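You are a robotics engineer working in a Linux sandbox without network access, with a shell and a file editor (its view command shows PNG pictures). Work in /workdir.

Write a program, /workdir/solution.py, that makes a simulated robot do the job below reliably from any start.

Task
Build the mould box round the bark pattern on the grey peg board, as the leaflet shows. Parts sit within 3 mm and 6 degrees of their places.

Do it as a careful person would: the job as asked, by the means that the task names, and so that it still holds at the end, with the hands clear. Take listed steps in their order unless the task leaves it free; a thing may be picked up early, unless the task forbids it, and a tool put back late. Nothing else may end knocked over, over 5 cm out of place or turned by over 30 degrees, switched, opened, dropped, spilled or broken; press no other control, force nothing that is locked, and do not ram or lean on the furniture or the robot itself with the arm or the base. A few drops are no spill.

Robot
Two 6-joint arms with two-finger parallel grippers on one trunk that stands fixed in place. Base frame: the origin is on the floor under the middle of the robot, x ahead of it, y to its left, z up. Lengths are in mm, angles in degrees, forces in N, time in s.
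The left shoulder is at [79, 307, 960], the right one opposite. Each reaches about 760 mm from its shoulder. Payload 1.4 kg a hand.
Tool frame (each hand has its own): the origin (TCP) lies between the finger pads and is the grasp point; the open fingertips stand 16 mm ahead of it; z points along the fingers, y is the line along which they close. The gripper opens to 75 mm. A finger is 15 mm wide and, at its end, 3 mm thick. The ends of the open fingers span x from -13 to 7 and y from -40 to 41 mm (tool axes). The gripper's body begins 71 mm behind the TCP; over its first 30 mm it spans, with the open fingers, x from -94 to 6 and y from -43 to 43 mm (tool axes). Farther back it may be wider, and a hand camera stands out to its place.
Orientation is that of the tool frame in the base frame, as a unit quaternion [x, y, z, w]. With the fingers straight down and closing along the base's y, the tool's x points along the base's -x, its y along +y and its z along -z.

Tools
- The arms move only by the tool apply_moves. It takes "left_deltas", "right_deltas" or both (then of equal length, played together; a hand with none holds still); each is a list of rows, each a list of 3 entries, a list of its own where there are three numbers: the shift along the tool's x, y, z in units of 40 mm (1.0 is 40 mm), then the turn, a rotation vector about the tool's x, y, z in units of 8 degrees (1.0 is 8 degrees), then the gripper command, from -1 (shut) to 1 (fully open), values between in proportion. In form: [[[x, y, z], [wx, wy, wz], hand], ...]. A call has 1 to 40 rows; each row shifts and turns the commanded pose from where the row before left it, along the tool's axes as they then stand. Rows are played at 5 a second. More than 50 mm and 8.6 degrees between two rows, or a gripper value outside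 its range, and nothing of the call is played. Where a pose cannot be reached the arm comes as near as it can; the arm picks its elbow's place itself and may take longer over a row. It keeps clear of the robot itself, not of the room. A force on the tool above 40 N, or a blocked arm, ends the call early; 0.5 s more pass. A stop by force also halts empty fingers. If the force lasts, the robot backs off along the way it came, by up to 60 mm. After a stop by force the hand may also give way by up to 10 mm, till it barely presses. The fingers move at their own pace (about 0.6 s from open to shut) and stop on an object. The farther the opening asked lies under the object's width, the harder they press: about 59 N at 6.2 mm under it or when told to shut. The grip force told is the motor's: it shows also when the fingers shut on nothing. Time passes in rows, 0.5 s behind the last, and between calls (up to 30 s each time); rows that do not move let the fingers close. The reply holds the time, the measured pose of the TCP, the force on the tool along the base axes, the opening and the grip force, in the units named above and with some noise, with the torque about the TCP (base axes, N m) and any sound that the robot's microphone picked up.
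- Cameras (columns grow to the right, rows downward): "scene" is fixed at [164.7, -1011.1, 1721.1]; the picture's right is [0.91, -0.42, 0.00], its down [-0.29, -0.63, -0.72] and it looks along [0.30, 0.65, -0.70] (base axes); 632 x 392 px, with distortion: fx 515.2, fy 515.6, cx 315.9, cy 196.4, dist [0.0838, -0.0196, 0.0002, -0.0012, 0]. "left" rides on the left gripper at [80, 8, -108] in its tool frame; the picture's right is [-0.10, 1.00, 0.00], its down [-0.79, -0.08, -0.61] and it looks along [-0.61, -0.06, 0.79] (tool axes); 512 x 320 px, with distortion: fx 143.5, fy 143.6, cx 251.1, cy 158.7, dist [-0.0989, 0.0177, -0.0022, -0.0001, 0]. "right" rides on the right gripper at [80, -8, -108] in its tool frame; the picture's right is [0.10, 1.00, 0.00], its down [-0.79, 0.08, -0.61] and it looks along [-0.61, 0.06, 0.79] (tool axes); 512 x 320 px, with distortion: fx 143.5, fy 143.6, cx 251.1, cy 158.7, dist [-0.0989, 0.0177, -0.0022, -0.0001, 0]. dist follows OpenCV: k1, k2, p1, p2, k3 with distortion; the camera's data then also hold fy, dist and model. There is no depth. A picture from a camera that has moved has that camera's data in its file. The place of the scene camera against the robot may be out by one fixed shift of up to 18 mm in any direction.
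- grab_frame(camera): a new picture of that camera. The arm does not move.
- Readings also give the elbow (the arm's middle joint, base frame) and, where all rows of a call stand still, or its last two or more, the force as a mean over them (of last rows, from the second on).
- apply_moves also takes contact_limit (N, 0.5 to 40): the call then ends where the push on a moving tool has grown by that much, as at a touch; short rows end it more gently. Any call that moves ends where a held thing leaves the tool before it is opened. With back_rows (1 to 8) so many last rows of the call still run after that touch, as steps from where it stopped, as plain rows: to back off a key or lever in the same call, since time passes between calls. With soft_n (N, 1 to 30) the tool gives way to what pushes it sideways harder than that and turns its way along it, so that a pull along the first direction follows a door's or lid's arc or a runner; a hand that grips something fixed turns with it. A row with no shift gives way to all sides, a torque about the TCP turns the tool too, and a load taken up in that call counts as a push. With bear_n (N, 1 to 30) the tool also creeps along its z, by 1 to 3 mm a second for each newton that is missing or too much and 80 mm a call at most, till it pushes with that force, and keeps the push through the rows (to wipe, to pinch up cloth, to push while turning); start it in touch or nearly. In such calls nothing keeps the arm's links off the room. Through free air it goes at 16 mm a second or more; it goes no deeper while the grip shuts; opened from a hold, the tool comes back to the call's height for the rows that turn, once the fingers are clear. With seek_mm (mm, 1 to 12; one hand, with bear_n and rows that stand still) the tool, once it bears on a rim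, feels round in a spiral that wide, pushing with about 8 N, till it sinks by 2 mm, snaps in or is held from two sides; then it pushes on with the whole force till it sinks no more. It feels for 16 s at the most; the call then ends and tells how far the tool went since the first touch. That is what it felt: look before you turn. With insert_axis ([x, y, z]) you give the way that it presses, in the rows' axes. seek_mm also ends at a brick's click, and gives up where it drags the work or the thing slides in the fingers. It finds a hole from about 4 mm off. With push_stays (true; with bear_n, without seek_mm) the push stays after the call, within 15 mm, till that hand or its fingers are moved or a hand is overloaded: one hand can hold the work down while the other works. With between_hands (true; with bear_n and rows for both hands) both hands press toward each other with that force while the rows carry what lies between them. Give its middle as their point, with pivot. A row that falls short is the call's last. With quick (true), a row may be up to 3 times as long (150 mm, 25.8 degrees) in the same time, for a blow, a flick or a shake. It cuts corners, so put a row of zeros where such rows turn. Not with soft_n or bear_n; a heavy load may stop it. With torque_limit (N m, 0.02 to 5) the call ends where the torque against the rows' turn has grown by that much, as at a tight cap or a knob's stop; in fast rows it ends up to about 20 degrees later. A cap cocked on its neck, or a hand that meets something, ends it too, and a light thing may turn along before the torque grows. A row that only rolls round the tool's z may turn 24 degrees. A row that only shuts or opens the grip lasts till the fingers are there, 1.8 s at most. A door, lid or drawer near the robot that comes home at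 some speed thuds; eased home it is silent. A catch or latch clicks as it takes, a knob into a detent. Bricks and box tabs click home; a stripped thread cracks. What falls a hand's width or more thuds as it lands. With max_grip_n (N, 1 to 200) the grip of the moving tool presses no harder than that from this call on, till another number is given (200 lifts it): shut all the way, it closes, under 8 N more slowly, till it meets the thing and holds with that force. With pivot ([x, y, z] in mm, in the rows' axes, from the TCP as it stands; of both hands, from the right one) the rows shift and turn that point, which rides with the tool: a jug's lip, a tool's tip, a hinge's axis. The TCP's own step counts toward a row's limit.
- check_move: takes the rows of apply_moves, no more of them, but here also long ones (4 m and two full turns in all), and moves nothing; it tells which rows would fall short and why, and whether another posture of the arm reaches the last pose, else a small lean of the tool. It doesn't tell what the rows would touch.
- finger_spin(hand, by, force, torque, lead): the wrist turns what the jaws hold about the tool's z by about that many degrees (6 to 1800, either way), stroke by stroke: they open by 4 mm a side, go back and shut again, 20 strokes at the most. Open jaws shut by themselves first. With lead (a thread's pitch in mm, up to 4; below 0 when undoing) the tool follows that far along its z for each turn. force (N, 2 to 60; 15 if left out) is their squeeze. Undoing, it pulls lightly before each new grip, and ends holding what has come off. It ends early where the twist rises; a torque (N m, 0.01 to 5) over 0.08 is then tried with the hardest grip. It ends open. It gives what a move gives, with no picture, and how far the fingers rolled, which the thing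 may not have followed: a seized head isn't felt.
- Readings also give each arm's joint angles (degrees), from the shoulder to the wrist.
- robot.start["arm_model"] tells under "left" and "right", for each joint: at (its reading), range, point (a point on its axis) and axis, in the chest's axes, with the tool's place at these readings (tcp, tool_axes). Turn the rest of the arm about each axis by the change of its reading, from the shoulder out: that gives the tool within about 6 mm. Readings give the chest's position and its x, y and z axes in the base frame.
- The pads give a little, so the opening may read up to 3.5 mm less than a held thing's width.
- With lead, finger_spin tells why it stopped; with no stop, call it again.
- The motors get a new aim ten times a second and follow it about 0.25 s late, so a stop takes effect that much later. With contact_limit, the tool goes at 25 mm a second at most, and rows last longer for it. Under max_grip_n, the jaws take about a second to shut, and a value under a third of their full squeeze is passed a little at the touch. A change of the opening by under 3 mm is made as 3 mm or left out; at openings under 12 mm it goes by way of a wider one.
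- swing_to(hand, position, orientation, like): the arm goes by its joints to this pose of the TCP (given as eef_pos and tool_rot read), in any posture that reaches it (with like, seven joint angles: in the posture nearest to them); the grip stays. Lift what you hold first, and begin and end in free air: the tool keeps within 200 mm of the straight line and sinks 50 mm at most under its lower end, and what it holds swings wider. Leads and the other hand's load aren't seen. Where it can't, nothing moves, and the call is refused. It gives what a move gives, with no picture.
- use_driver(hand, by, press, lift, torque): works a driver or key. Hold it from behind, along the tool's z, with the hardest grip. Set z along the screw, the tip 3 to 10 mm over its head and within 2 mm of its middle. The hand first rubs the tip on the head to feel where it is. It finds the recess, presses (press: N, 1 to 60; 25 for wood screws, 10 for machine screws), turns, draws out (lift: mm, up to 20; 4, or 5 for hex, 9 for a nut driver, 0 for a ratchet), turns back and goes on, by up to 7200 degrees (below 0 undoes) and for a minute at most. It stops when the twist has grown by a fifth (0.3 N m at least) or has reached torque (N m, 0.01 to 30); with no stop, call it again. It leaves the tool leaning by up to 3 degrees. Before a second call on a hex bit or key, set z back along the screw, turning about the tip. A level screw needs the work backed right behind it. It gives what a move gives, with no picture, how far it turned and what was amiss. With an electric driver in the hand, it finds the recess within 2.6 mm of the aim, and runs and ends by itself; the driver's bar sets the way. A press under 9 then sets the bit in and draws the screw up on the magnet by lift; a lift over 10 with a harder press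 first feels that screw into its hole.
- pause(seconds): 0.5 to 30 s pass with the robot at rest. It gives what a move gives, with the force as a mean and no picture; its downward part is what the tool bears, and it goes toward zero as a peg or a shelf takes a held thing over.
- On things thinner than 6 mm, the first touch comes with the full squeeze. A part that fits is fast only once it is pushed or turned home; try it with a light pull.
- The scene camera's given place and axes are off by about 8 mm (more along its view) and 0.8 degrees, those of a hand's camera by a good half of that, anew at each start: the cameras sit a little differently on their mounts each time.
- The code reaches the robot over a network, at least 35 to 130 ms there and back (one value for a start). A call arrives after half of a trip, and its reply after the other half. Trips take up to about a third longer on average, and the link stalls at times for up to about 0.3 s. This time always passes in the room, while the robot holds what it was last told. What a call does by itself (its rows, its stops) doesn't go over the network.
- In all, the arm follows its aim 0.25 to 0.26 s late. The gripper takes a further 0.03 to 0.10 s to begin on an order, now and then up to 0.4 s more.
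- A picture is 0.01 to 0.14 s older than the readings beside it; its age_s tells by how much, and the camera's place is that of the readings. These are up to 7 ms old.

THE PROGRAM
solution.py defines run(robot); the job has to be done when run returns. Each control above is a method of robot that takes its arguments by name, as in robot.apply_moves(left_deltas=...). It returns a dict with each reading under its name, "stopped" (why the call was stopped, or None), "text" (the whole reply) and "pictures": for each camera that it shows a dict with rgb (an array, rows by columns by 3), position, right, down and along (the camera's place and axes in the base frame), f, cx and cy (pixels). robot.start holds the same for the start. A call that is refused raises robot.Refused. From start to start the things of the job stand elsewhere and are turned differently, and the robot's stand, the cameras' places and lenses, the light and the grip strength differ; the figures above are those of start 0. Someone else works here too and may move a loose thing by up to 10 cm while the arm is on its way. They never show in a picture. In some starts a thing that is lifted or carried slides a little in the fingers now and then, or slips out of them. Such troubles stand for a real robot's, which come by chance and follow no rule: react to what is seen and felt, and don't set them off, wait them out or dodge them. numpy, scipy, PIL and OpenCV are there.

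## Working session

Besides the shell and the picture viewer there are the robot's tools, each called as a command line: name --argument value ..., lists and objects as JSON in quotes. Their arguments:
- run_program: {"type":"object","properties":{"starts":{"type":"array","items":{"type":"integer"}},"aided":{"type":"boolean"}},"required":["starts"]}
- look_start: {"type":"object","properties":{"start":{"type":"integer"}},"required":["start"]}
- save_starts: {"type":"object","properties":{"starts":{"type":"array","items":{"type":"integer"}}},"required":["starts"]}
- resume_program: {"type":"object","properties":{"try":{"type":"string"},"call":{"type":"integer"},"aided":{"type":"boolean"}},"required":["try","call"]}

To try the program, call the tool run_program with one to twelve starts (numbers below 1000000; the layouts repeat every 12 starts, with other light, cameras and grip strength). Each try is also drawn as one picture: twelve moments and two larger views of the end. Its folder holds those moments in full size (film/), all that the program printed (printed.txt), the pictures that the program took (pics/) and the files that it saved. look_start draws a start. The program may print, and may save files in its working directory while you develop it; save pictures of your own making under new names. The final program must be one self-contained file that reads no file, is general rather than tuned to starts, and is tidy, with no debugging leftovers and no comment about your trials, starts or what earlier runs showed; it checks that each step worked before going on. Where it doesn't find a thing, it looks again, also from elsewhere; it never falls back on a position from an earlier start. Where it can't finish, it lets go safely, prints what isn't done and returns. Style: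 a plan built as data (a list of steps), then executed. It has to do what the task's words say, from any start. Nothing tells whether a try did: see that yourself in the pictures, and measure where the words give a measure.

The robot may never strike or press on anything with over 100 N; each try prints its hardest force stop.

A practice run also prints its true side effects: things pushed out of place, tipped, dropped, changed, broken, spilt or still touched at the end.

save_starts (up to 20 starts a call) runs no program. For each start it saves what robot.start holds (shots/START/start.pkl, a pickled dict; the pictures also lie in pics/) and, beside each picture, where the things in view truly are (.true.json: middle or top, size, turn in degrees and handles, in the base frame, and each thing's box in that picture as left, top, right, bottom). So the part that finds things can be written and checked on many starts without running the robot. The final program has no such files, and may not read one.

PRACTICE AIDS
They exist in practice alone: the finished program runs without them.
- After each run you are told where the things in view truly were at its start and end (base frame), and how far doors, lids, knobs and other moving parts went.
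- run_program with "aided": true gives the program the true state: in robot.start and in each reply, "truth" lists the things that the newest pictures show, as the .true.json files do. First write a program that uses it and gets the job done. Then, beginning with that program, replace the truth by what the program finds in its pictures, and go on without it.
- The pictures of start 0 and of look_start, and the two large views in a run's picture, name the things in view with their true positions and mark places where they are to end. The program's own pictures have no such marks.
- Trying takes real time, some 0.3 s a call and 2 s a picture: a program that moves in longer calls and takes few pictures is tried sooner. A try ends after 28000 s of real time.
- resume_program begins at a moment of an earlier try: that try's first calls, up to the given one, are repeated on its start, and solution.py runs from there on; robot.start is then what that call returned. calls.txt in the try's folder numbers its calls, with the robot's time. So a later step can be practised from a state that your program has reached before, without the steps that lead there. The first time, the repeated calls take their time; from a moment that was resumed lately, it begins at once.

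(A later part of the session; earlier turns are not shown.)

```bash
cd /workdir && ls && wc -l src/*.py x/*.py && cat src/a_geometry.py src/b_shapes.py
```

```text
build.sh
cal.py
debug.txt
dev.py
e1.py
fit1.pkl
fit1.py
lib.py
mock.py
mont.py
pics
plan_test.py
runs
shots
solution.py
src
start0
t.py
t2.py
t3.py
th.pkl
v
vis0.py
vis1.py
x
  187 src/a_geometry.py
  130 src/b_shapes.py
  204 src/c_vision.py
  164 src/d_world.py
  129 src/e_arm.py
  102 src/f_eyes.py
  204 src/g_planning.py
  184 src/h_job.py
   16 x/aided.py
   63 x/dbg.py
   26 x/survey.py
 1409 total
"""Builds the mould box of the leaflet on the peg board.

The hand cameras find the parts and fit edge models to them.  Every fit feeds one Kalman
filter that holds the poses of the parts and the errors of both arms, so the arms are
calibrated while they work.  Lengths are in mm and angles in degrees.
"""
from copy import copy
from dataclasses import dataclass, replace
from functools import cache
from itertools import product

import cv2
import numpy as np
from scipy.optimize import linear_sum_assignment
from scipy.spatial.transform import Rotation

# ---------------------------------------------------------------------------- poses

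DEG = np.pi / 180
UP = np.array([0.0, 0.0, 1.0])
EYE = np.eye(4)


class Failure(Exception):
    """An action did not have the result it should have."""


def rx(angle):
    c, s = np.cos(angle * DEG), np.sin(angle * DEG)
    return np.array([[1, 0, 0], [0, c, -s], [0, s, c]])


def ry(angle):
    c, s = np.cos(angle * DEG), np.sin(angle * DEG)
    return np.array([[c, 0, s], [0, 1, 0], [-s, 0, c]])


def rz(angle):
    c, s = np.cos(angle * DEG), np.sin(angle * DEG)
    return np.array([[c, -s, 0], [s, c, 0], [0, 0, 1]])


def pose(place=(0, 0, 0), turn=None):
    T = np.eye(4)
    T[:3, 3] = place
    if turn is not None:
        T[:3, :3] = turn
    return T


def inv(T):
    return pose(-T[:3, :3].T @ T[:3, 3], T[:3, :3].T)


def apply(T, points):
    return np.asarray(points, float) @ T[:3, :3].T + T[:3, 3]


def shifted(T, shift):
    """T moved along the axes of the frame it is given in."""
    return pose(T[:3, 3] + shift, T[:3, :3])


def raised(T, height):
    return shifted(T, height * UP)


def twist(v):
    """The pose for a shift v[:3] and a rotation vector v[3:]."""
    return pose(v[:3], cv2.Rodrigues(np.asarray(v[3:], float) * DEG)[0])


def untwist(T):
    return np.r_[T[:3, 3], Rotation.from_matrix(T[:3, :3]).as_rotvec() / DEG]


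def adjoint(T):
    """Maps a small twist in T's own frame to the frame T is given in."""
    A = np.zeros((6, 6))
    A[:3, :3] = A[3:, 3:] = T[:3, :3]
    A[:3, 3:] = np.cross(T[:3, 3], T[:3, :3].T).T * DEG
    return A


def between(A, B, part):
    return A @ twist(untwist(inv(A) @ B) * part)


def norm(v):
    return np.linalg.norm(v, axis=-1)


def unit(v):
    return v / (norm(v)[..., None] + 1e-12)


def wrapped(angle, period=360):
    return (angle + period / 2) % period - period / 2


def heading(v):
    return np.arctan2(v[..., 1], v[..., 0]) / DEG


def angle_between(a, b):
    return np.arccos(np.clip(unit(a) @ unit(b), -1, 1)) / DEG


def downward(yaw, pitch):
    """Tool axes for fingers that point down and lean by pitch toward the heading yaw."""
    return rz(yaw) @ ry(180 - pitch)


# ----------------------------------------------------------------------- kinematics

SIDE = {"right": -1, "left": 1}
UPPER_ARM, FOREARM, WRIST, SHOULDER_OUT, ELBOW_ZERO = 264.0, 252.24, 74.0, 20.0, 13.765
WRIST_TO_TCP = np.array([44.0, 0.0, 166.3])
JOINT_LOW = np.array([-140, -85, 14, -86, -84, -116])
JOINT_HIGH = np.array([140, 115, 170, 86, 84, 116])


def shoulder(hand):
    return np.array([60.0, 300.0 * SIDE[hand], 960.0])


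def joint_frames(hand, q):
    """A point on each joint's axis, the axes, and the tool's pose."""
    base, turret = shoulder(hand), rz(q[0])
    upper = base + SHOULDER_OUT * turret[:, 0]
    elbow = upper + UPPER_ARM * turret @ ry(q[1])[:, 2]
    fore = elbow + FOREARM * turret @ ry(q[1] + q[2] - ELBOW_ZERO)[:, 2]
    link = turret @ ry(q[1] + q[2] + q[3])
    wrist = fore + WRIST * link[:, 2]
    R = link @ rx(q[4]) @ rz(q[5])
    points = np.array([base, upper, elbow, fore, wrist, wrist])
    axes = np.array([UP, turret[:, 1], turret[:, 1], turret[:, 1], link[:, 0], R[:, 2]])
    return points, axes, pose(wrist + R @ WRIST_TO_TCP, R)


def forward(hand, q):
    return joint_frames(hand, q)[2]


def inverse(hand, T):
    """Joint angles for one or many tool poses, and the reach that is left over."""
    R = T[..., :3, :3]
    wrist = T[..., :3, 3] - R @ WRIST_TO_TCP - shoulder(hand)
    turret = heading(wrist)
    c, s = np.cos(turret * DEG)[..., None], np.sin(turret * DEG)[..., None]
    out, across = c * R[..., 0, :] + s * R[..., 1, :], c * R[..., 1, :] - s * R[..., 0, :]
    link = np.arctan2(out[..., 2], R[..., 2, 2]) % (2 * np.pi)
    r = norm(wrist[..., :2]) - SHOULDER_OUT - WRIST * np.sin(link)
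    z = wrist[..., 2] - WRIST * np.cos(link)
    span = np.hypot(r, z)
    bend = np.arccos(np.clip((span ** 2 - UPPER_ARM ** 2 - FOREARM ** 2) / (2 * UPPER_ARM * FOREARM), -1, 1))
    upper = np.arctan2(r, z) - np.arctan2(FOREARM * np.sin(bend), UPPER_ARM + FOREARM * np.cos(bend))
    elbow = bend + ELBOW_ZERO * DEG
    q = np.stack([turret * DEG, upper, elbow, link - upper - elbow, np.arcsin(np.clip(-across[..., 2], -1, 1)),
                  np.arctan2(across[..., 0], across[..., 1])], -1) / DEG
    return q, UPPER_ARM + FOREARM - span


def reach_margin(hand, T):
    """How far poses lie inside the arm's range, in mm of reach or degrees of a joint."""
    q, spare = inverse(hand, T)
    room = np.minimum(q - JOINT_LOW, JOINT_HIGH - q)
    return np.minimum(spare, np.delete(room, 2, -1).min(-1))


def gravity_torques(points, axes, tool):
    R = tool[:3, :3]
    masses = np.array([1.3, 1.0, 0.45, 0.45, 0.35, 0.55])
    places = np.array([(points[1] + points[2]) / 2, (points[2] + points[3]) / 2, points[3], points[4],
                       points[4] + 30 * R[:, 2], points[4] + R @ [8, 0, 85]])
    carried = np.array([2, 3, 3, 4, 5, 6])[None] > np.arange(6)[:, None]
    levers = ((places[None] - points[:, None]) * (carried * masses)[..., None]).sum(1)
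    return (np.cross(levers, -9.81e-3 * UP) * axes).sum(1)


def camera_mount(hand):
    s = SIDE[hand]
    u, _, vt = np.linalg.svd(np.array([[-0.0975 * s, 0.9952, 0], [-0.7865, -0.077 * s, -0.6128],
                                       [-0.6098, -0.0597 * s, 0.7903]]).T)
    return pose([79.85, 7.85 * s, -107.85], u @ vt)


# --------------------------------------------------------------------------- shapes

CONVEX, CONCAVE, SMOOTH, DRAWN = range(4)


def rect(length, width, x=0.0, y=0.0):
    return np.array([[-1, -1], [1, -1], [1, 1], [-1, 1]]) * [length / 2, width / 2] + [x, y]


def circle(diameter, x=0.0, y=0.0, corners=16):
    a = np.arange(corners) * 2 * np.pi / corners
    return np.c_[np.cos(a), np.sin(a)] * diameter / 2 / np.sqrt(np.sinc(2 / corners)) + [x, y]


def prism(outline, z0, z1, trust=(1, 1, 1), smooth=False, frame=EYE):
    """Edges (start, end, two face normals, kind, trust); trust is for top, sides and foot."""
    P = np.array(outline, float)
    Q = np.roll(P, -1, 0)
    normals = unit(np.c_[(Q - P)[:, 1], (P - Q)[:, 0], np.zeros(len(P))])
    edges = []
    for i, n in enumerate(normals):
        kind = SMOOTH if smooth else CONCAVE if np.cross(normals[i - 1], n)[2] < 0 else CONVEX
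        edges += [(np.r_[P[i], z1], np.r_[Q[i], z1], UP, n, CONVEX, trust[0]),
                  (np.r_[P[i], z0], np.r_[P[i], z1], normals[i - 1], n, kind, trust[1]),
                  (np.r_[P[i], z0], np.r_[Q[i], z0], -UP, n, CONVEX, trust[2])]
    R = frame[:3, :3]
    return [(apply(frame, a), apply(frame, b), R @ m, R @ n, k, t) for a, b, m, n, k, t in edges if t]


def drawn(outline, z, trust=1.0):
    """The edges of a mark on a face that looks up."""
    P = np.c_[outline, np.full(len(outline), z)]
    return [(a, b, UP, np.cross(unit(b - a), UP), DRAWN, trust) for a, b in zip(P, np.roll(P, -1, 0))]


def box(length, width, z0, z1, x=0.0, y=0.0):
    return [[x - length / 2, y - width / 2, z0], [x + length / 2, y + width / 2, z1]]


class Shape:
    """Edges for the fit, and boxes that stand for the body."""

    def __init__(self, edges, boxes):
        self.start, self.end, self.face, self.other, self.kind, self.trust = map(np.array, zip(*edges))
        self.boxes = np.array(boxes, float)
        self.low, self.high = self.boxes[:, 0].min(0), self.boxes[:, 1].max(0)
        self.middle = (self.low + self.high) / 2
        self.corners = np.array(list(product(*zip(self.low, self.high))))
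        self.skin = np.concatenate([box_points(b, 9) for b in self.boxes])


def box_points(limits, step):
    """Points on the faces of a box."""
    lines = [np.linspace(a, b, int(np.ceil((b - a) / step)) + 1) for a, b in zip(*limits)]
    P = np.stack(np.meshgrid(*lines), -1).reshape(-1, 3)
    return P[(np.isclose(P, limits[0]) | np.isclose(P, limits[1])).any(1)]


BOARD_TOP, NOTCH_BOTTOM, LUG, PIN_NECK = 22.0, 54.0, 6.0, 51.0
PEGS = [(-70, -50), (70, -50), (70, 50), (-70, 50)]
SPRUE_HOLE, VENT_HOLE = -22.0, 24.0


def board_shape():
    edges, boxes = prism(rect(210, 169.6), 3.6, BOARD_TOP, (1, 1, 0.5)), [box(210, 170, 3.6, BOARD_TOP)]
    for x, y in PEGS:
        edges += prism(rect(9.5, 9.5, x, y), BOARD_TOP, 43.6, (0.4, 0.6, 0.3))
        boxes.append(box(10, 10, BOARD_TOP, 44, x, y))
    return Shape(edges, boxes)


def post_shape():
    """The grooves open toward +x and +y."""
    outline = [(-12.6, -15), (15, -15), (15, -5), (8, -5), (8, 5), (15, 5), (15, 15), (5, 15), (5, 8), (-5, 8),
               (-5, 15), (-15, 15), (-15, -12.6)]
    boxes = [[[-14.5, -14.5, 0], [8, 8, 66]], [[-12, -15, 0], [15, -5, 66]], [[-15, -12, 0], [-5, 15, 66]],
             [[5, 5, 0], [15, 15, 66]]]
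    return Shape(prism(outline, 0, 66, (1, 0.6, 0.4)), boxes)


def notched_wall_shape():
    n, z = 12.6, NOTCH_BOTTOM
    outline = [(-41, 0), (41, 0), (41, 62), (n, 62), (n, z), (-n, z), (-n, 62), (-41, 62)]
    boxes = [box(82, 9, 0, z), [[-41, -4.5, z - 1], [-n, 4.5, 62]], [[n, -4.5, z - 1], [41, 4.5, 62]]]
    return Shape(prism(outline, -4.5, 4.5, frame=pose(turn=rx(90))), boxes)


def bridge_shape():
    edges = prism(rect(164, 24), LUG, 20, (1, 1, 0.6)) + drawn(circle(20.8, SPRUE_HOLE), 20)
    edges += drawn(circle(12.3, SPRUE_HOLE), 20, 1.5) + drawn(circle(6.4, VENT_HOLE), 20, 1.5)
    return Shape(edges, [box(164, 24, LUG, 20), box(6, 20, 0, LUG, -79), box(6, 20, 0, LUG, 79)])


def pin_shape(head, shaft, taper):
    edges = prism(circle(head), PIN_NECK, 68, smooth=True)
    edges += prism(circle(shaft), taper, PIN_NECK, (0, 1, 0), smooth=True)
    return Shape(edges, [box(head * 0.7, head * 0.7, PIN_NECK, 68), box(shaft * 0.7, shaft * 0.7, 0, PIN_NECK + 1)])


def plain_shape(length, width, height):
    return Shape(prism(rect(length, width), 0, height, (1, 1, 0.6)), [box(length, width, 0, height)])


SHAPES = {"board": board_shape(), "pattern": plain_shape(76, 52, 13.4), "post": post_shape(),
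          "long wall": plain_shape(122, 9, 62), "notched wall": notched_wall_shape(), "bridge": bridge_shape(),
          "sprue pin": pin_shape(21.3, 11, 14), "vent pin": pin_shape(13.5, 5.5, 6),
          "pin block": plain_shape(120, 50, 36), "rack": plain_shape(194, 110, 19.5)}

# A finger's outline as its camera sees it: tool x, distance outward from the pad, tool z.
FINGER_INNER = np.array([[-3.8, 0.3, 16.3], [-12, 0.2, 7.7], [-17.4, 0.4, 2.1], [-22.7, 0.8, -3.4],
                         [-30.8, 1.5, -11.5], [-38.2, 2.0, -20.3], [-42.6, 2.2, -26.5]])
FINGER_OUTER = np.array([[7, 2.6, 15.5], [7, 3.7, 7.2], [7, 4.9, -0.3], [7, 7.4, -10.7], [7, 9.0, -17.3],
                         [7, 12.9, -26], [7, 16.2, -34], [7, 21.1, -45.3], [7, 23, -53.3], [7, 24.2, -60]])


def finger_outlines(opening):
    return [[(line + [0, opening / 2, 0]) * [1, side, 1] for line in (FINGER_INNER, FINGER_OUTER)]
            for side in (-1, 1)]


def fingers_shape(opening):
    """The outline of both fingers, in the tool's frame."""
    toward, edges = unit(np.array([1.0, 0, -1])), []
    for side, (inner, outer) in zip((-1, 1), finger_outlines(opening)):
        for line, out in ((inner, -side), (outer[:-1], side)):
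            edges += [(a, b, toward, np.array([0, out, 0]), DRAWN, 1) for a, b in zip(line, line[1:])]
        edges.append((inner[0], outer[0], toward, UP, DRAWN, 1))
    return Shape(edges, [box(1, 1, 900, 901)])
```

```bash
cd /workdir && cat src/c_vision.py src/d_world.py
```

```text
# --------------------------------------------------------------------------- vision


def sample(image, uv):
    uv = uv.astype(np.float32)
    return cv2.remap(image, uv[..., 0], uv[..., 1], cv2.INTER_CUBIC, borderMode=cv2.BORDER_REPLICATE)


def blur(image, sigma):
    return cv2.GaussianBlur(image, (0, 0), sigma)


class View:
    """One picture of a hand's camera, with its colours measured against the table's."""

    def __init__(self, picture, arm):
        self.lens = {key: picture[key] for key in ("f", "fy", "cx", "cy", "dist")}
        self.rgb = np.asarray(picture["rgb"], np.float32)
        self.arm, self.joints, self.lag, self.opening = arm, arm.joints, arm.lag, arm.opening
        self.camera, self.free, self.colour, self.tensors = None, None, None, {}

    def project(self, points):
        lens = self.lens
        k1, k2, p1, p2, k3 = lens["dist"]
        depth = np.maximum(points[..., 2], 1.0)
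        x, y = np.clip(points[..., 0] / depth, -6, 6), np.clip(points[..., 1] / depth, -6, 6)
        r = x * x + y * y
        scale = 1 + r * (k1 + r * (k2 + r * k3))
        return np.stack([lens["f"] * (x * scale + 2 * p1 * x * y + p2 * (r + 2 * x * x)) + lens["cx"],
                         lens["fy"] * (y * scale + p1 * (r + 2 * y * y) + 2 * p2 * x * y) + lens["cy"]], -1)

    def shows(self, points, mask=None):
        """Pixels of points in the camera's frame, and which of them the hand leaves free."""
        uv = self.project(points)
        mask = self.free if mask is None else mask
        pixel = np.clip(np.rint(uv), 0, [mask.shape[1] - 1, mask.shape[0] - 1]).astype(int)
        return uv, mask[pixel[..., 1], pixel[..., 0]] & (points[..., 2] > 15)

    def mask_hand(self, mount):
        """Marks the pixels that the hand covers, and those of its near finger faces alone."""
        to_camera, half = inv(mount), self.opening / 2
        masks = np.zeros((2,) + self.rgb.shape[:2], np.uint8)
        body = [[7, -half - 24, -58], [7, half + 24, -58], [-10, half + 24, -150], [-10, -half - 24, -150]]
        for side, (inner, outer) in zip((-1, 1), finger_outlines(self.opening)):
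            rim = [[7, side * half, -60], [7, side * half, 16]]
            for mask, outlines in zip(masks, ([np.r_[inner[::-1], outer], np.r_[rim, outer]], [np.r_[rim, outer]])):
                for outline in outlines + [np.array(body)]:
                    dense = np.concatenate([np.linspace(a, b, 4) for a, b in zip(outline, np.roll(outline, -1, 0))])
                    cv2.fillPoly(mask, [np.rint(self.project(apply(to_camera, dense))).astype(np.int32)], 1)
        masks[:, :1] = masks[:, -1:] = masks[:, :, :1] = masks[:, :, -1:] = 1
        self.free, self.free_between = (cv2.dilate(m, np.ones((5, 5), np.uint8)) == 0 for m in masks)

    def balance(self, wood):
        """Channels: lightness, blueness and redness; the table reads about (1, 0, 0)."""
        r, g, b = np.moveaxis(self.rgb / np.float32(wood), -1, 0)
        self.colour = np.dstack([(r + g + b) / 3, b - r, 1.5 * (r + 0.4 * b - 1.4 * g)])

    def edge_map(self, scale):
        """The colour gradient's structure tensor at a scale in pixels."""
        if scale not in self.tensors:
            smooth = blur(self.colour, scale)
            gain = np.hypot(scale, 1.0) * 2.5 / 8
            gx, gy = cv2.Sobel(smooth, -1, 1, 0) * gain, cv2.Sobel(smooth, -1, 0, 1) * gain
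            self.tensors[scale] = np.dstack([(gx * gx).sum(-1), (gx * gy).sum(-1), (gy * gy).sum(-1)])
        return self.tensors[scale]


def hidden(eye, points, boxes, grow):
    """Which points lie behind one of the boxes, seen from the eye."""
    rays = points - eye
    rays = np.where(abs(rays) < 1e-9, 1e-9, rays)
    a, b = (boxes[:, None, 0] - grow - eye) / rays, (boxes[:, None, 1] + grow - eye) / rays
    enter, leave = np.minimum(a, b).max(-1), np.maximum(a, b).min(-1)
    return ((enter < leave) & (enter < 1) & (leave > 0)).any(0)


@dataclass
class EdgePoints:
    edge: np.ndarray
    place: np.ndarray
    uv: np.ndarray
    normal: np.ndarray
    trust: np.ndarray

    def __len__(self):
        return len(self.edge)


def edge_points(view, shape, T, blockers=(), mask=None):
    """Points about 2 px apart on the edges that the view shows of a shape at T (camera frame)."""
    eye = inv(T)[:3, 3]
    toward = unit(eye - (shape.start + shape.end) / 2)
    front, also = (toward * shape.face).sum(1) > 0, (toward * shape.other).sum(1) > 0
    edges = np.nonzero(np.choose(shape.kind, [front | also, front & also, front ^ also, front]))[0]
    span = shape.end[edges] - shape.start[edges]
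    middle = apply(T, shape.start[edges] + span / 2)
    pixels = np.clip(norm(view.project(middle + 0.01 * span @ T[:3, :3].T) - view.project(middle)) * 100, 0.01, 300)
    margin = np.where((shape.kind[edges] == DRAWN) | (norm(span) < 5), 0, 1.0)
    counts = np.rint(np.maximum(pixels - 2 * margin, 0) / 2 + 0.2).astype(int)
    owner = np.repeat(np.arange(len(edges)), counts)
    rank = np.arange(len(owner)) - np.repeat(np.cumsum(counts) - counts, counts)
    part = (margin[owner] + (rank + 0.5) / counts[owner] * (pixels - 2 * margin)[owner]) / pixels[owner]
    places = shape.start[edges][owner] + part[:, None] * span[owner]
    uv, seen = view.shows(apply(T, places), mask)
    seen &= ~hidden(eye, places, shape.boxes, -0.3)
    for to_camera, boxes in blockers:
        relative = inv(to_camera) @ T
        seen &= ~hidden(apply(relative, eye), apply(relative, places), boxes, 0.2)
    edge, places, uv = edges[owner][seen], places[seen], uv[seen]
    along = unit(view.project(apply(T, places + 0.1 * unit(span[owner][seen]))) - uv)
    return EdgePoints(edge, places, uv, np.c_[along[:, 1], -along[:, 0]], shape.trust[edge])


def pixel_jacobian(view, T, places):
    """How the pixels of places move with a twist of the shape in its own frame."""
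    uv = view.project(apply(T, places))
    return np.stack([(view.project(apply(T @ twist(e * 1e-3), places)) - uv) * 1e3 for e in np.eye(6)], -1)


def edge_scores(view, points, shifts, scale):
    """How well the points lie on edges of the picture, for each set of pixel shifts."""
    uv = (points.uv + shifts).astype(np.float32)
    xx, xy, yy = np.moveaxis(cv2.remap(view.edge_map(scale), uv[..., 0], uv[..., 1], cv2.INTER_LINEAR), -1, 0)
    nx, ny = points.normal.T
    across = np.maximum(xx * nx * nx + 2 * xy * nx * ny + yy * ny * ny, 0)
    strength = np.sqrt(across)
    return (strength / (strength + 0.12) * (across / (xx + yy + 1e-5)) ** 2) @ points.trust / points.trust.sum()


def search_pose(view, shape, T, spread, blockers, mask):
    """Tries poses drawn from the spread (a covariance) and narrows in on the best."""
    rng = np.random.default_rng(0)
    root, total = np.linalg.cholesky(spread + 1e-9 * np.eye(6)), np.zeros(6)
    for width in (1.5, 0.7, 0.35, 0.17, 0.08):
        points = edge_points(view, shape, T, blockers, mask)
        if len(points) < 8:
            break
        J = pixel_jacobian(view, T, points.place) @ root
        blurred = width * np.median(norm(np.einsum("ni,nij->nj", points.normal, J)))
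        if blurred < 0.5:
            break
        draws = np.r_[np.zeros((1, 6)), rng.normal(size=(1200, 6)) * width]
        scale = 0.7 if blurred < 3 else 1.4 if blurred < 7 else 2.8
        scores = edge_scores(view, points, np.einsum("nij,kj->kni", J, draws), scale)
        best = draws[np.argmax(scores - 0.002 * norm(total + draws) ** 2)]
        T, total = T @ twist(root @ best), total + best
    return T


def edge_offsets(view, points, reach):
    """For each point, the offsets along its normal of the three strongest colour edges."""
    steps = np.arange(-reach - 1, reach + 1.01, 0.5)
    line = points.uv[:, None] + steps[None, :, None] * points.normal[:, None]
    along = points.normal[:, None, ::-1] * [1, -1]
    profile = sum(sample(view.colour, line + k * along) for k in (-0.8, 0, 0.8)) / 3
    slope = norm(profile[:, 2:] - profile[:, :-2])
    inner = slope[:, 1:-1]
    peaks = np.where((inner >= slope[:, :-2]) & (inner > slope[:, 2:]), inner, 0)
    order, rows = np.argsort(-peaks, 1)[:, :3], np.arange(len(points))[:, None]
    a, b, c = slope[rows, order], slope[rows, order + 1], slope[rows, order + 2]
    offsets = steps[order + 2] + 0.5 * np.clip(0.5 * (a - c) / np.minimum(a - 2 * b + c, -1e-9), -1, 1)
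    strength = peaks[rows, order]
    return offsets, np.where(strength > np.maximum(0.4 * strength[:, :1], 0.02), strength, 0)


@dataclass
class Fit:
    """A shape's pose in a camera's frame, with the edges' evidence as a quadratic about it."""
    pose: np.ndarray
    information: np.ndarray
    gradient: np.ndarray
    support: float
    score: float
    points: EdgePoints
    weights: np.ndarray
    errors: np.ndarray


def fit_pose(view, shape, expected, spread, blockers=(), mask=None):
    """Fits a shape to the view's edges near its expected pose; None if too little shows."""
    T = search_pose(view, shape, expected, spread, blockers, mask)
    prior = np.linalg.inv(2 * spread + 1e-8 * np.eye(6))
    for reach in (2.5, 1.5, 1.5):
        points = edge_points(view, shape, T, blockers, mask)
        if len(points) < 8:
            return None
        offsets, strength = edge_offsets(view, points, reach)
        J = np.einsum("ni,nij->nj", points.normal, pixel_jacobian(view, T, points.place))
        variance = 0.3 ** 2 + 0.25 ** 2 * np.bincount(points.edge)[points.edge] / 2
        away, step, rows = untwist(inv(expected) @ T), np.zeros(6), np.arange(len(points))
        for limit in (reach, 0.8 * reach, 1.1):
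            misses = np.where(strength > 0, (J @ step)[:, None] - offsets, 9)
            nearest = abs(misses).argmin(1)
            errors, found = misses[rows, nearest], strength[rows, nearest]
            weights = np.maximum(1 - (errors / limit) ** 2, 0) ** 2 * found ** 2 / (found ** 2 + 0.05 ** 2)
            scaled = J * (weights * points.trust / variance)[:, None]
            change = -np.linalg.solve(scaled.T @ J + prior, scaled.T @ errors + prior @ (away + step))
            step, errors = step + change, errors + J @ change
        score = edge_scores(view, points, (J @ step)[None, :, None] * points.normal, 0.7)[0]
        T = T @ twist(step)
    return Fit(T, scaled.T @ J, scaled.T @ errors, weights @ points.trust / points.trust.sum(), score,
               points, weights, errors)


# ---------------------------------------------------------------------- world model

TABLE_HEIGHT = 740.0
# An arm's true joint angles differ from the readings by: a fixed offset, sag under gravity,
# backlash against the motion, backlash with gravity, and a rest that changes with the posture.
ERROR_MEAN = np.array([[0, 0, 0, 0, 0, 0], [0, 0.04, 0.12, 0.25, 0.25, 0], [-0.15, -0.03, 0, 0, 0, 0],
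                       [0, 0, 0, 0.12, 0.1, 0.2], [0, 0, 0, 0, 0, 0]])
ERROR_SPREAD = np.array([[0.8, 1.2, 1.2, 1.6, 1.6, 1.4], [0, 0.05, 0.08, 0.25, 0.4, 0],
                         [0.04, 0.03, 0.02, 0.02, 0.04, 0.03], [0, 0, 0, 0.08, 0.08, 0.12],
                         [0.05, 0.05, 0.07, 0.1, 0.1, 0.12]])
JITTER = np.array([0.04, 0.02, 0.03, 0.04, 0.04, 0.04])
MOUNT_SPREAD = [5, 5, 6, 0.45, 0.45, 0.45]
FIT_FLOOR = np.diag(np.square([0.15, 0.15, 0.15, 0.05, 0.05, 0.05]))


@dataclass(eq=False)
class Thing:
    """A part or fixture; its pose is kept against its parent: a thing, an arm, or None for the table."""
    kind: str
    slot: slice
    local: np.ndarray = None
    parent: object = None
    lost: bool = False
    misses: int = 0

    @property
    def shape(self):
        return SHAPES[self.kind]


class World:
    """A Kalman filter over the table's height, the arms' errors and the things' poses."""

    def __init__(self):
        self.state, self.cover = np.zeros(0), np.zeros((0, 0))
        self.table_slot = self.allot([0], [4])
        self.arm_slot = {hand: self.allot(ERROR_MEAN.ravel(), ERROR_SPREAD.ravel()) for hand in SIDE}
        self.mount_slot = {hand: self.allot(np.zeros(6), MOUNT_SPREAD) for hand in SIDE}
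        self.last_joints = {hand: np.zeros(6) for hand in SIDE}
        self.things = []

    def allot(self, mean, spread):
        size = len(self.state)
        self.state = np.r_[self.state, mean]
        self.cover = np.pad(self.cover, (0, len(mean)))
        self.cover[size:, size:] = np.diag(np.square(spread))
        return slice(size, len(self.state))

    def add(self, kind, T, spread, parent=None):
        thing = Thing(kind, self.allot(np.zeros(6), np.zeros(6)))
        self.things.append(thing)
        self.put(thing, T, spread, parent)
        return thing

    def put(self, thing, T, spread, parent=None):
        """Starts a thing afresh at T; spread is six deviations in its own frame, or a covariance."""
        thing.parent, thing.local = parent, inv(self.locate(parent)[0]) @ T
        thing.lost, thing.misses = False, 0
        self.state[thing.slot] = self.cover[thing.slot] = self.cover[:, thing.slot] = 0
        self.loosen(thing, spread)

    def loosen(self, thing, spread):
        spread = np.asarray(spread, float)
        self.cover[thing.slot, thing.slot] += spread if spread.ndim == 2 else np.diag(spread ** 2)

    def of_kind(self, *kinds):
        return [thing for thing in self.things if thing.kind in kinds]

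    @property
    def table(self):
        return TABLE_HEIGHT + self.state[self.table_slot][0]

    def mount(self, hand):
        return camera_mount(hand) @ twist(self.state[self.mount_slot[hand]])

    def joint_errors(self, hand, joints, lag):
        """True joint angles less the readings, and the factors of the error terms in them."""
        torque = gravity_torques(*joint_frames(hand, joints))
        factors = np.array([np.ones(6), torque, np.tanh(lag / 0.15), np.tanh(torque / 0.05), np.ones(6)])
        return (factors * self.state[self.arm_slot[hand]].reshape(5, 6)).sum(0), factors

    def locate_tool(self, hand, joints, lag):
        errors, factors = self.joint_errors(hand, joints, lag)
        points, axes, T = joint_frames(hand, joints + errors)
        screws = np.c_[np.cross(points, axes) * DEG, axes].T
        J = np.zeros((6, len(self.state)))
        J[:, self.arm_slot[hand]] = np.tile(screws, 5) * factors.ravel()
        return T, J

    def locate(self, item):
        """The pose of the table, a thing, a hand or a view's camera, and its Jacobian by the state."""
        if item is None:
            J = np.zeros((6, len(self.state)))
            J[2, self.table_slot] = 1
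            return pose(self.table * UP), J
        if isinstance(item, Thing):
            T, J = self.locate(item.parent)
            T = T @ item.local @ twist(self.state[item.slot])
            J[:, item.slot] += adjoint(T)
        elif isinstance(item, View):
            hand = item.arm.hand
            T, J = self.locate_tool(hand, item.joints, item.lag)
            T = T @ self.mount(hand)
            J[:, self.mount_slot[hand]] += adjoint(T)
        else:
            T, J = self.locate_tool(item.hand, item.joints, item.lag)
        return T, J

    def pose(self, item):
        return self.locate(item)[0]

    def relative(self, item, frame):
        """The item's pose in the frame, and the Jacobian of its twist in its own axes."""
        (A, JA), (B, JB) = self.locate(item), self.locate(frame)
        return inv(B) @ A, adjoint(inv(A)) @ (JA - JB)

    def spread(self, item, frame):
        J = self.relative(item, frame)[1]
        return J @ self.cover @ J.T

    def begin(self, view):
        """Lets the posture's share of the arm's error change before a new picture is used."""
        hand = view.arm.hand
        rest = slice(self.arm_slot[hand].stop - 6, self.arm_slot[hand].stop)
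        kept = np.exp(-norm(view.joints - self.last_joints[hand]) / 60)
        kept = np.minimum(kept, np.sqrt(1 - (JITTER / ERROR_SPREAD[4]) ** 2))
        self.last_joints[hand] = view.joints
        self.state[rest] *= kept
        self.cover[rest] *= kept[:, None]
        self.cover[:, rest] *= kept
        self.cover[rest, rest] += np.diag((1 - kept ** 2) * ERROR_SPREAD[4] ** 2)

    def blockers(self, view, but=None):
        to_camera = inv(self.pose(view))
        return [(to_camera @ self.pose(thing), thing.shape.boxes) for thing in self.things
                if thing is not but and not thing.lost]

    def absorb(self, item, view, fit, gate=30.0):
        """Updates the state with a fit of the item, unless the fit is too surprising."""
        soften = np.linalg.inv(np.eye(6) + fit.information @ FIT_FLOOR)
        information = soften @ fit.information
        values, vectors = np.linalg.eigh((information + information.T) / 2)
        roots, rows = np.sqrt(values[values > 1e-5]), vectors[:, values > 1e-5].T
        before = self.state.copy()
        for _ in range(3):
            T, J = self.relative(item, view)
            residual = roots * (rows @ untwist(inv(fit.pose) @ T)) + rows @ soften @ fit.gradient / roots
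            H = roots[:, None] * (rows @ J)
            innovation = H @ (self.state - before) - residual
            weight = np.linalg.inv(H @ self.cover @ H.T + np.eye(len(roots)))
            gain = self.cover @ H.T @ weight
            self.state = before + gain @ innovation
        self.surprise = innovation @ weight @ innovation
        if self.surprise > gate:
            self.state = before
            return False
        self.cover -= gain @ H @ self.cover
        self.cover = (self.cover + self.cover.T) / 2
        for thing in self.things:
            thing.local = thing.local @ twist(self.state[thing.slot])
            self.state[thing.slot] = 0
        return True
```

```bash
cd /workdir && cat src/e_arm.py src/f_eyes.py
```

```text
# ------------------------------------------------------------------------------ arms

PLAY = np.array([0.28, 0.8, 0.6, 0.48, 0.46, 0.4])
FULL_OPENING = 75.0


class Arm:
    """Moves the true tool, making up for the arm's errors and for the friction in its joints."""

    def __init__(self, robot, world, hand):
        self.robot, self.world, self.hand = robot, world, hand
        self.play, self.grip, self.load = np.array([PLAY, PLAY]), 1.0, None
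        self.read(robot.start)
        self.command = self.joints

    def read(self, reply):
        hand, mirror = self.hand, -SIDE[self.hand]
        self.angles = a = list(reply[hand + "_joint angles"])
        direct = np.array([mirror * a[0], a[1], a[3], a[4], mirror * (a[5] - 90), mirror * a[6]])
        tool = pose(reply[hand + "_eef_pos"], Rotation.from_quat(reply[hand + "_tool_rot"]).as_matrix())
        self.joints = direct + np.clip((inverse(hand, tool)[0] - direct) / 2, -0.05, 0.05)
        self.opening, self.stopped = reply[hand + "_gripper_width"], reply.get("stopped")

    @property
    def lag(self):
        return self.command - self.joints

    @property
    def true_joints(self):
        return self.joints + self.world.joint_errors(self.hand, self.joints, self.lag)[0]

    @property
    def tool(self):
        return forward(self.hand, self.true_joints)

    def send(self, commands, rest=0, **options):
        """Plays commanded joint angles as rows, and then some rows that stand still."""
        rows, last, before = [], self.command, forward(self.hand, self.command)
        for command in commands:
            command = np.clip(command, JOINT_LOW - 2, JOINT_HIGH + 2)
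            step = untwist(inv(before) @ forward(self.hand, command))
            count = int(max(norm(step[:3]) / 45, norm(step[3:]) / 8)) + 1
            for q in np.linspace(last, command, count + 1)[1:]:
                after = forward(self.hand, q)
                step, before = untwist(inv(before) @ after), after
                rows.append((q, [list(step[:3] / 40), list(step[3:] / 8), self.grip]))
            last = command
        rows += [(last, [[0, 0, 0], [0, 0, 0], self.grip])] * rest
        for first in range(0, len(rows), 40):
            batch = rows[first:first + 40]
            self.read(self.robot.apply_moves(**{self.hand + "_deltas": [row for _, row in batch]}, **options))
            self.command = self.joints if self.stopped else batch[-1][0]
            if self.stopped:
                raise Failure(f"the {self.hand} arm {self.stopped}")

    def follow(self, path, learn=True, **options):
        """Takes the true joints along a path; a joint that turns back first crosses its play."""
        start, now, lag, commands = self.joints, self.true_joints, self.lag, []
        for goal in path:
            way = np.sign(goal - now) * (abs(goal - now) > 0.05)
            play = np.where(way > 0, self.play[1], self.play[0])
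            lag = np.where(way != 0, way * np.maximum(way * lag, 0.9 * play), lag)
            now = np.where(way != 0, goal, now)
            commands.append(now - self.world.joint_errors(self.hand, now, lag)[0] + lag)
        self.send(commands, **options)
        turned = (self.joints - start) * np.sign(self.lag) > 0.08
        for j in np.nonzero(turned & learn)[0]:
            side = int(self.lag[j] > 0)
            self.play[side, j] += 0.6 * (np.clip(abs(self.lag[j]), 0.3 * PLAY[j], 2.2 * PLAY[j]) - self.play[side, j])

    def line(self, goal, step=20.0, **options):
        """Moves the tool in a straight line."""
        start = self.tool
        change = untwist(inv(start) @ goal)
        count = int(max(norm(change[:3]) / step, norm(change[3:]) / 5)) + 1
        path = np.array([between(start, goal, k / count) for k in range(1, count + 1)])
        if reach_margin(self.hand, path[-1]) < 0:
            raise Failure(f"the {self.hand} arm cannot reach that far")
        self.follow(inverse(self.hand, path)[0], **options)

    def settle(self, goal, point=(0, 0, 0), within=0.5, tries=6):
        """Trims the joints until a point of the tool stands over its place; last with the wrist alone."""
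        for attempt in range(tries):
            points, axes, tool = joint_frames(self.hand, self.true_joints)
            place = apply(tool, point)
            miss = np.r_[apply(goal, point) - place, untwist(pose(turn=goal[:3, :3] @ tool[:3, :3].T))[3:]]
            weights = np.array([1, 1, 0.25, 0.7, 0.7, 1.2])
            if norm(miss[:2]) < within and norm((miss * weights)[2:]) < 0.4 + within:
                return
            J = np.c_[np.cross(axes, place - points) * DEG, axes].T * weights[:, None]
            for used in ([3, 4, 5], [0, 3, 4, 5], [1, 3, 4, 5], [0, 1, 3, 4, 5], list(range(6))):
                change = np.zeros(6)
                change[used] = np.linalg.lstsq(J[:, used], miss * weights, rcond=None)[0]
                if norm(J @ change - miss * weights) < 0.3 + 0.08 * attempt:
                    break
            self.follow([self.true_joints + change], rest=1)

    def swing(self, goal, lowest=lambda tool: np.inf):
        """Moves by the joints, lifted wherever lowest(tool), the room under the hand, is negative."""
        start, end = self.true_joints, inverse(self.hand, goal)[0]
        count = int(max(norm(goal[:3, 3] - self.tool[:3, 3]) / 36, abs(end - start).max() / 7)) + 1
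        path = np.linspace(start, end, count + 1)[1:]
        for q in path[:-1]:
            tool = forward(self.hand, q)
            lifted = raised(tool, max(0, -lowest(tool)))
            if reach_margin(self.hand, lifted) > 0:
                q[:] = inverse(self.hand, lifted)[0]
        self.follow(path, learn=False)
        self.anchor()

    def anchor(self):
        """Gives the command anew as an absolute pose, since rows only add to it."""
        T = forward(self.hand, self.command)
        try:
            self.read(self.robot.swing_to(hand=self.hand, position=list(T[:3, 3]), like=self.angles,
                                          orientation=list(Rotation.from_matrix(T[:3, :3]).as_quat())))
        except self.robot.Refused:
            pass

    def relax(self):
        """Takes the strain out of the joints."""
        self.send([self.joints])

    def open_to(self, opening):
        self.grip = float(np.clip(2 * opening / FULL_OPENING - 1, -1, 1))
        self.send([], rest=3)

    def photograph(self):
        return View(self.robot.grab_frame(camera=self.hand)["pictures"][self.hand], self)
# ------------------------------------------------------------------ following things

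GOOD_FIT, SURE_FIT = 0.48, 0.58
TABLE_GRID = np.stack(np.meshgrid(np.arange(370, 700, 9.0), np.arange(-480, 250, 9.0), [0.0]), -1).reshape(-1, 3)


def on_table(shift, turn):
    """A covariance, in the table's axes, for something that slides and turns on it."""
    return np.diag(np.square([shift, shift, 0.05, 0.03, 0.03, turn]))


def in_hand(shift, turn):
    """A covariance, in the tool's axes, for something that slides and turns between the pads."""
    return np.diag(np.square([shift, 0.1, shift, 0.15, turn, 0.15]))


def seen_from(T, covariance):
    """A covariance given in some frame, in the frame T within it."""
    A = adjoint(inv(T))
    return A @ covariance @ A.T


class Eyes:
    """Takes pictures and keeps the world model in step with them."""

    def __init__(self, world):
        self.world, self.views, self.wood, self.finger_fits = world, [], {}, dict.fromkeys(SIDE, 0)

    def photograph(self, arm):
        world, view = self.world, arm.photograph()
        world.begin(view)
        view.mask_hand(world.mount(arm.hand))
        view.balance(self.table_colour(view))
        if self.finger_fits[arm.hand] < 12 and arm.load is None and arm.opening > 25:
            fit = fit_pose(view, fingers_shape(arm.opening), world.relative(arm, view)[0], world.spread(arm, view),
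                           mask=np.ones_like(view.free))
            if fit and fit.support > SURE_FIT and world.absorb(arm, view, fit):
                self.finger_fits[arm.hand] += 1
                view.mask_hand(world.mount(arm.hand))
        self.views = self.views[-40:] + [view]
        return view

    def table_colour(self, view):
        uv, seen = view.shows(apply(self.world.relative(None, view)[0], TABLE_GRID))
        colours = view.rgb[uv[seen, 1].astype(int), uv[seen, 0].astype(int)]
        r, g, b = colours.T
        colours = colours[(r > 1.05 * g) & (g > 1.12 * b) & (g > 0.74 * r)]
        if len(colours) > 100:
            light = colours.sum(1)
            self.wood[view.arm.hand] = np.median(colours[light >= np.percentile(light, 40)], 0)
        return self.wood.get(view.arm.hand, np.percentile(view.rgb.reshape(-1, 3), 80, axis=0))

    def slack(self, thing, amount):
        """How a thing may have moved unseen, as a covariance in its own axes."""
        if isinstance(thing.parent, Arm):
            return seen_from(thing.local, in_hand(amount, amount))
        size = norm(thing.shape.high[:2] - thing.shape.low[:2])
        return seen_from(pose(turn=self.world.pose(thing)[:3, :3]), on_table(amount, amount * min(1.2, 70 / size)))

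    def fit(self, view, thing, slack=0.0):
        world = self.world
        spread = world.spread(thing, view) + (self.slack(thing, slack) if slack else 0)
        mask = view.free_between if thing is view.arm.load else None
        return fit_pose(view, thing.shape, world.relative(thing, view)[0], spread, world.blockers(view, thing), mask)

    def track(self, view, thing):
        """True if the thing is seen about where it should be, False if not, None if the view cannot tell."""
        T = self.world.relative(thing, view)[0]
        if norm(apply(T, thing.shape.middle)) > 400 + norm(thing.shape.middle - thing.shape.low):
            return None
        for slack in (0, 3, 9):
            fit = self.fit(view, thing, slack)
            if slack == 0 and (fit is None or len(fit.points) < 25):
                return None
            if fit and len(fit.points) >= 25 and fit.support > (SURE_FIT if slack else GOOD_FIT):
                if slack:
                    self.world.loosen(thing, self.slack(thing, slack))
                if self.world.absorb(thing, view, fit):
                    thing.misses = 0
                    return True
        thing.misses += 1
        return False

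    def look(self, arm):
        """Takes a picture and tells of each thing whether it shows where it should."""
        view = self.photograph(arm)
        things = sorted((thing for thing in self.world.things if not thing.lost),
                        key=lambda thing: (thing.parent is not None, -norm(thing.shape.high - thing.shape.low)))
        return {thing: self.track(view, thing) for thing in things}

    def bare(self, points):
        """Where the pictures show the bare table."""
        wood, shown = np.zeros(len(points)), np.zeros(len(points))
        for view in self.views:
            camera = self.world.pose(view)
            local = apply(inv(camera), points)
            uv, seen = view.shows(local)
            seen &= norm(local) < 2 * (camera[2, 3] - self.world.table)
            light, blue, red = sample(view.colour, uv[None])[0].T
            wood += seen & (light > 0.62) & (abs(blue) < 0.1) & (abs(red) < 0.07)
            shown += seen
        return (wood >= 2) & (wood > 0.3 * shown)
```

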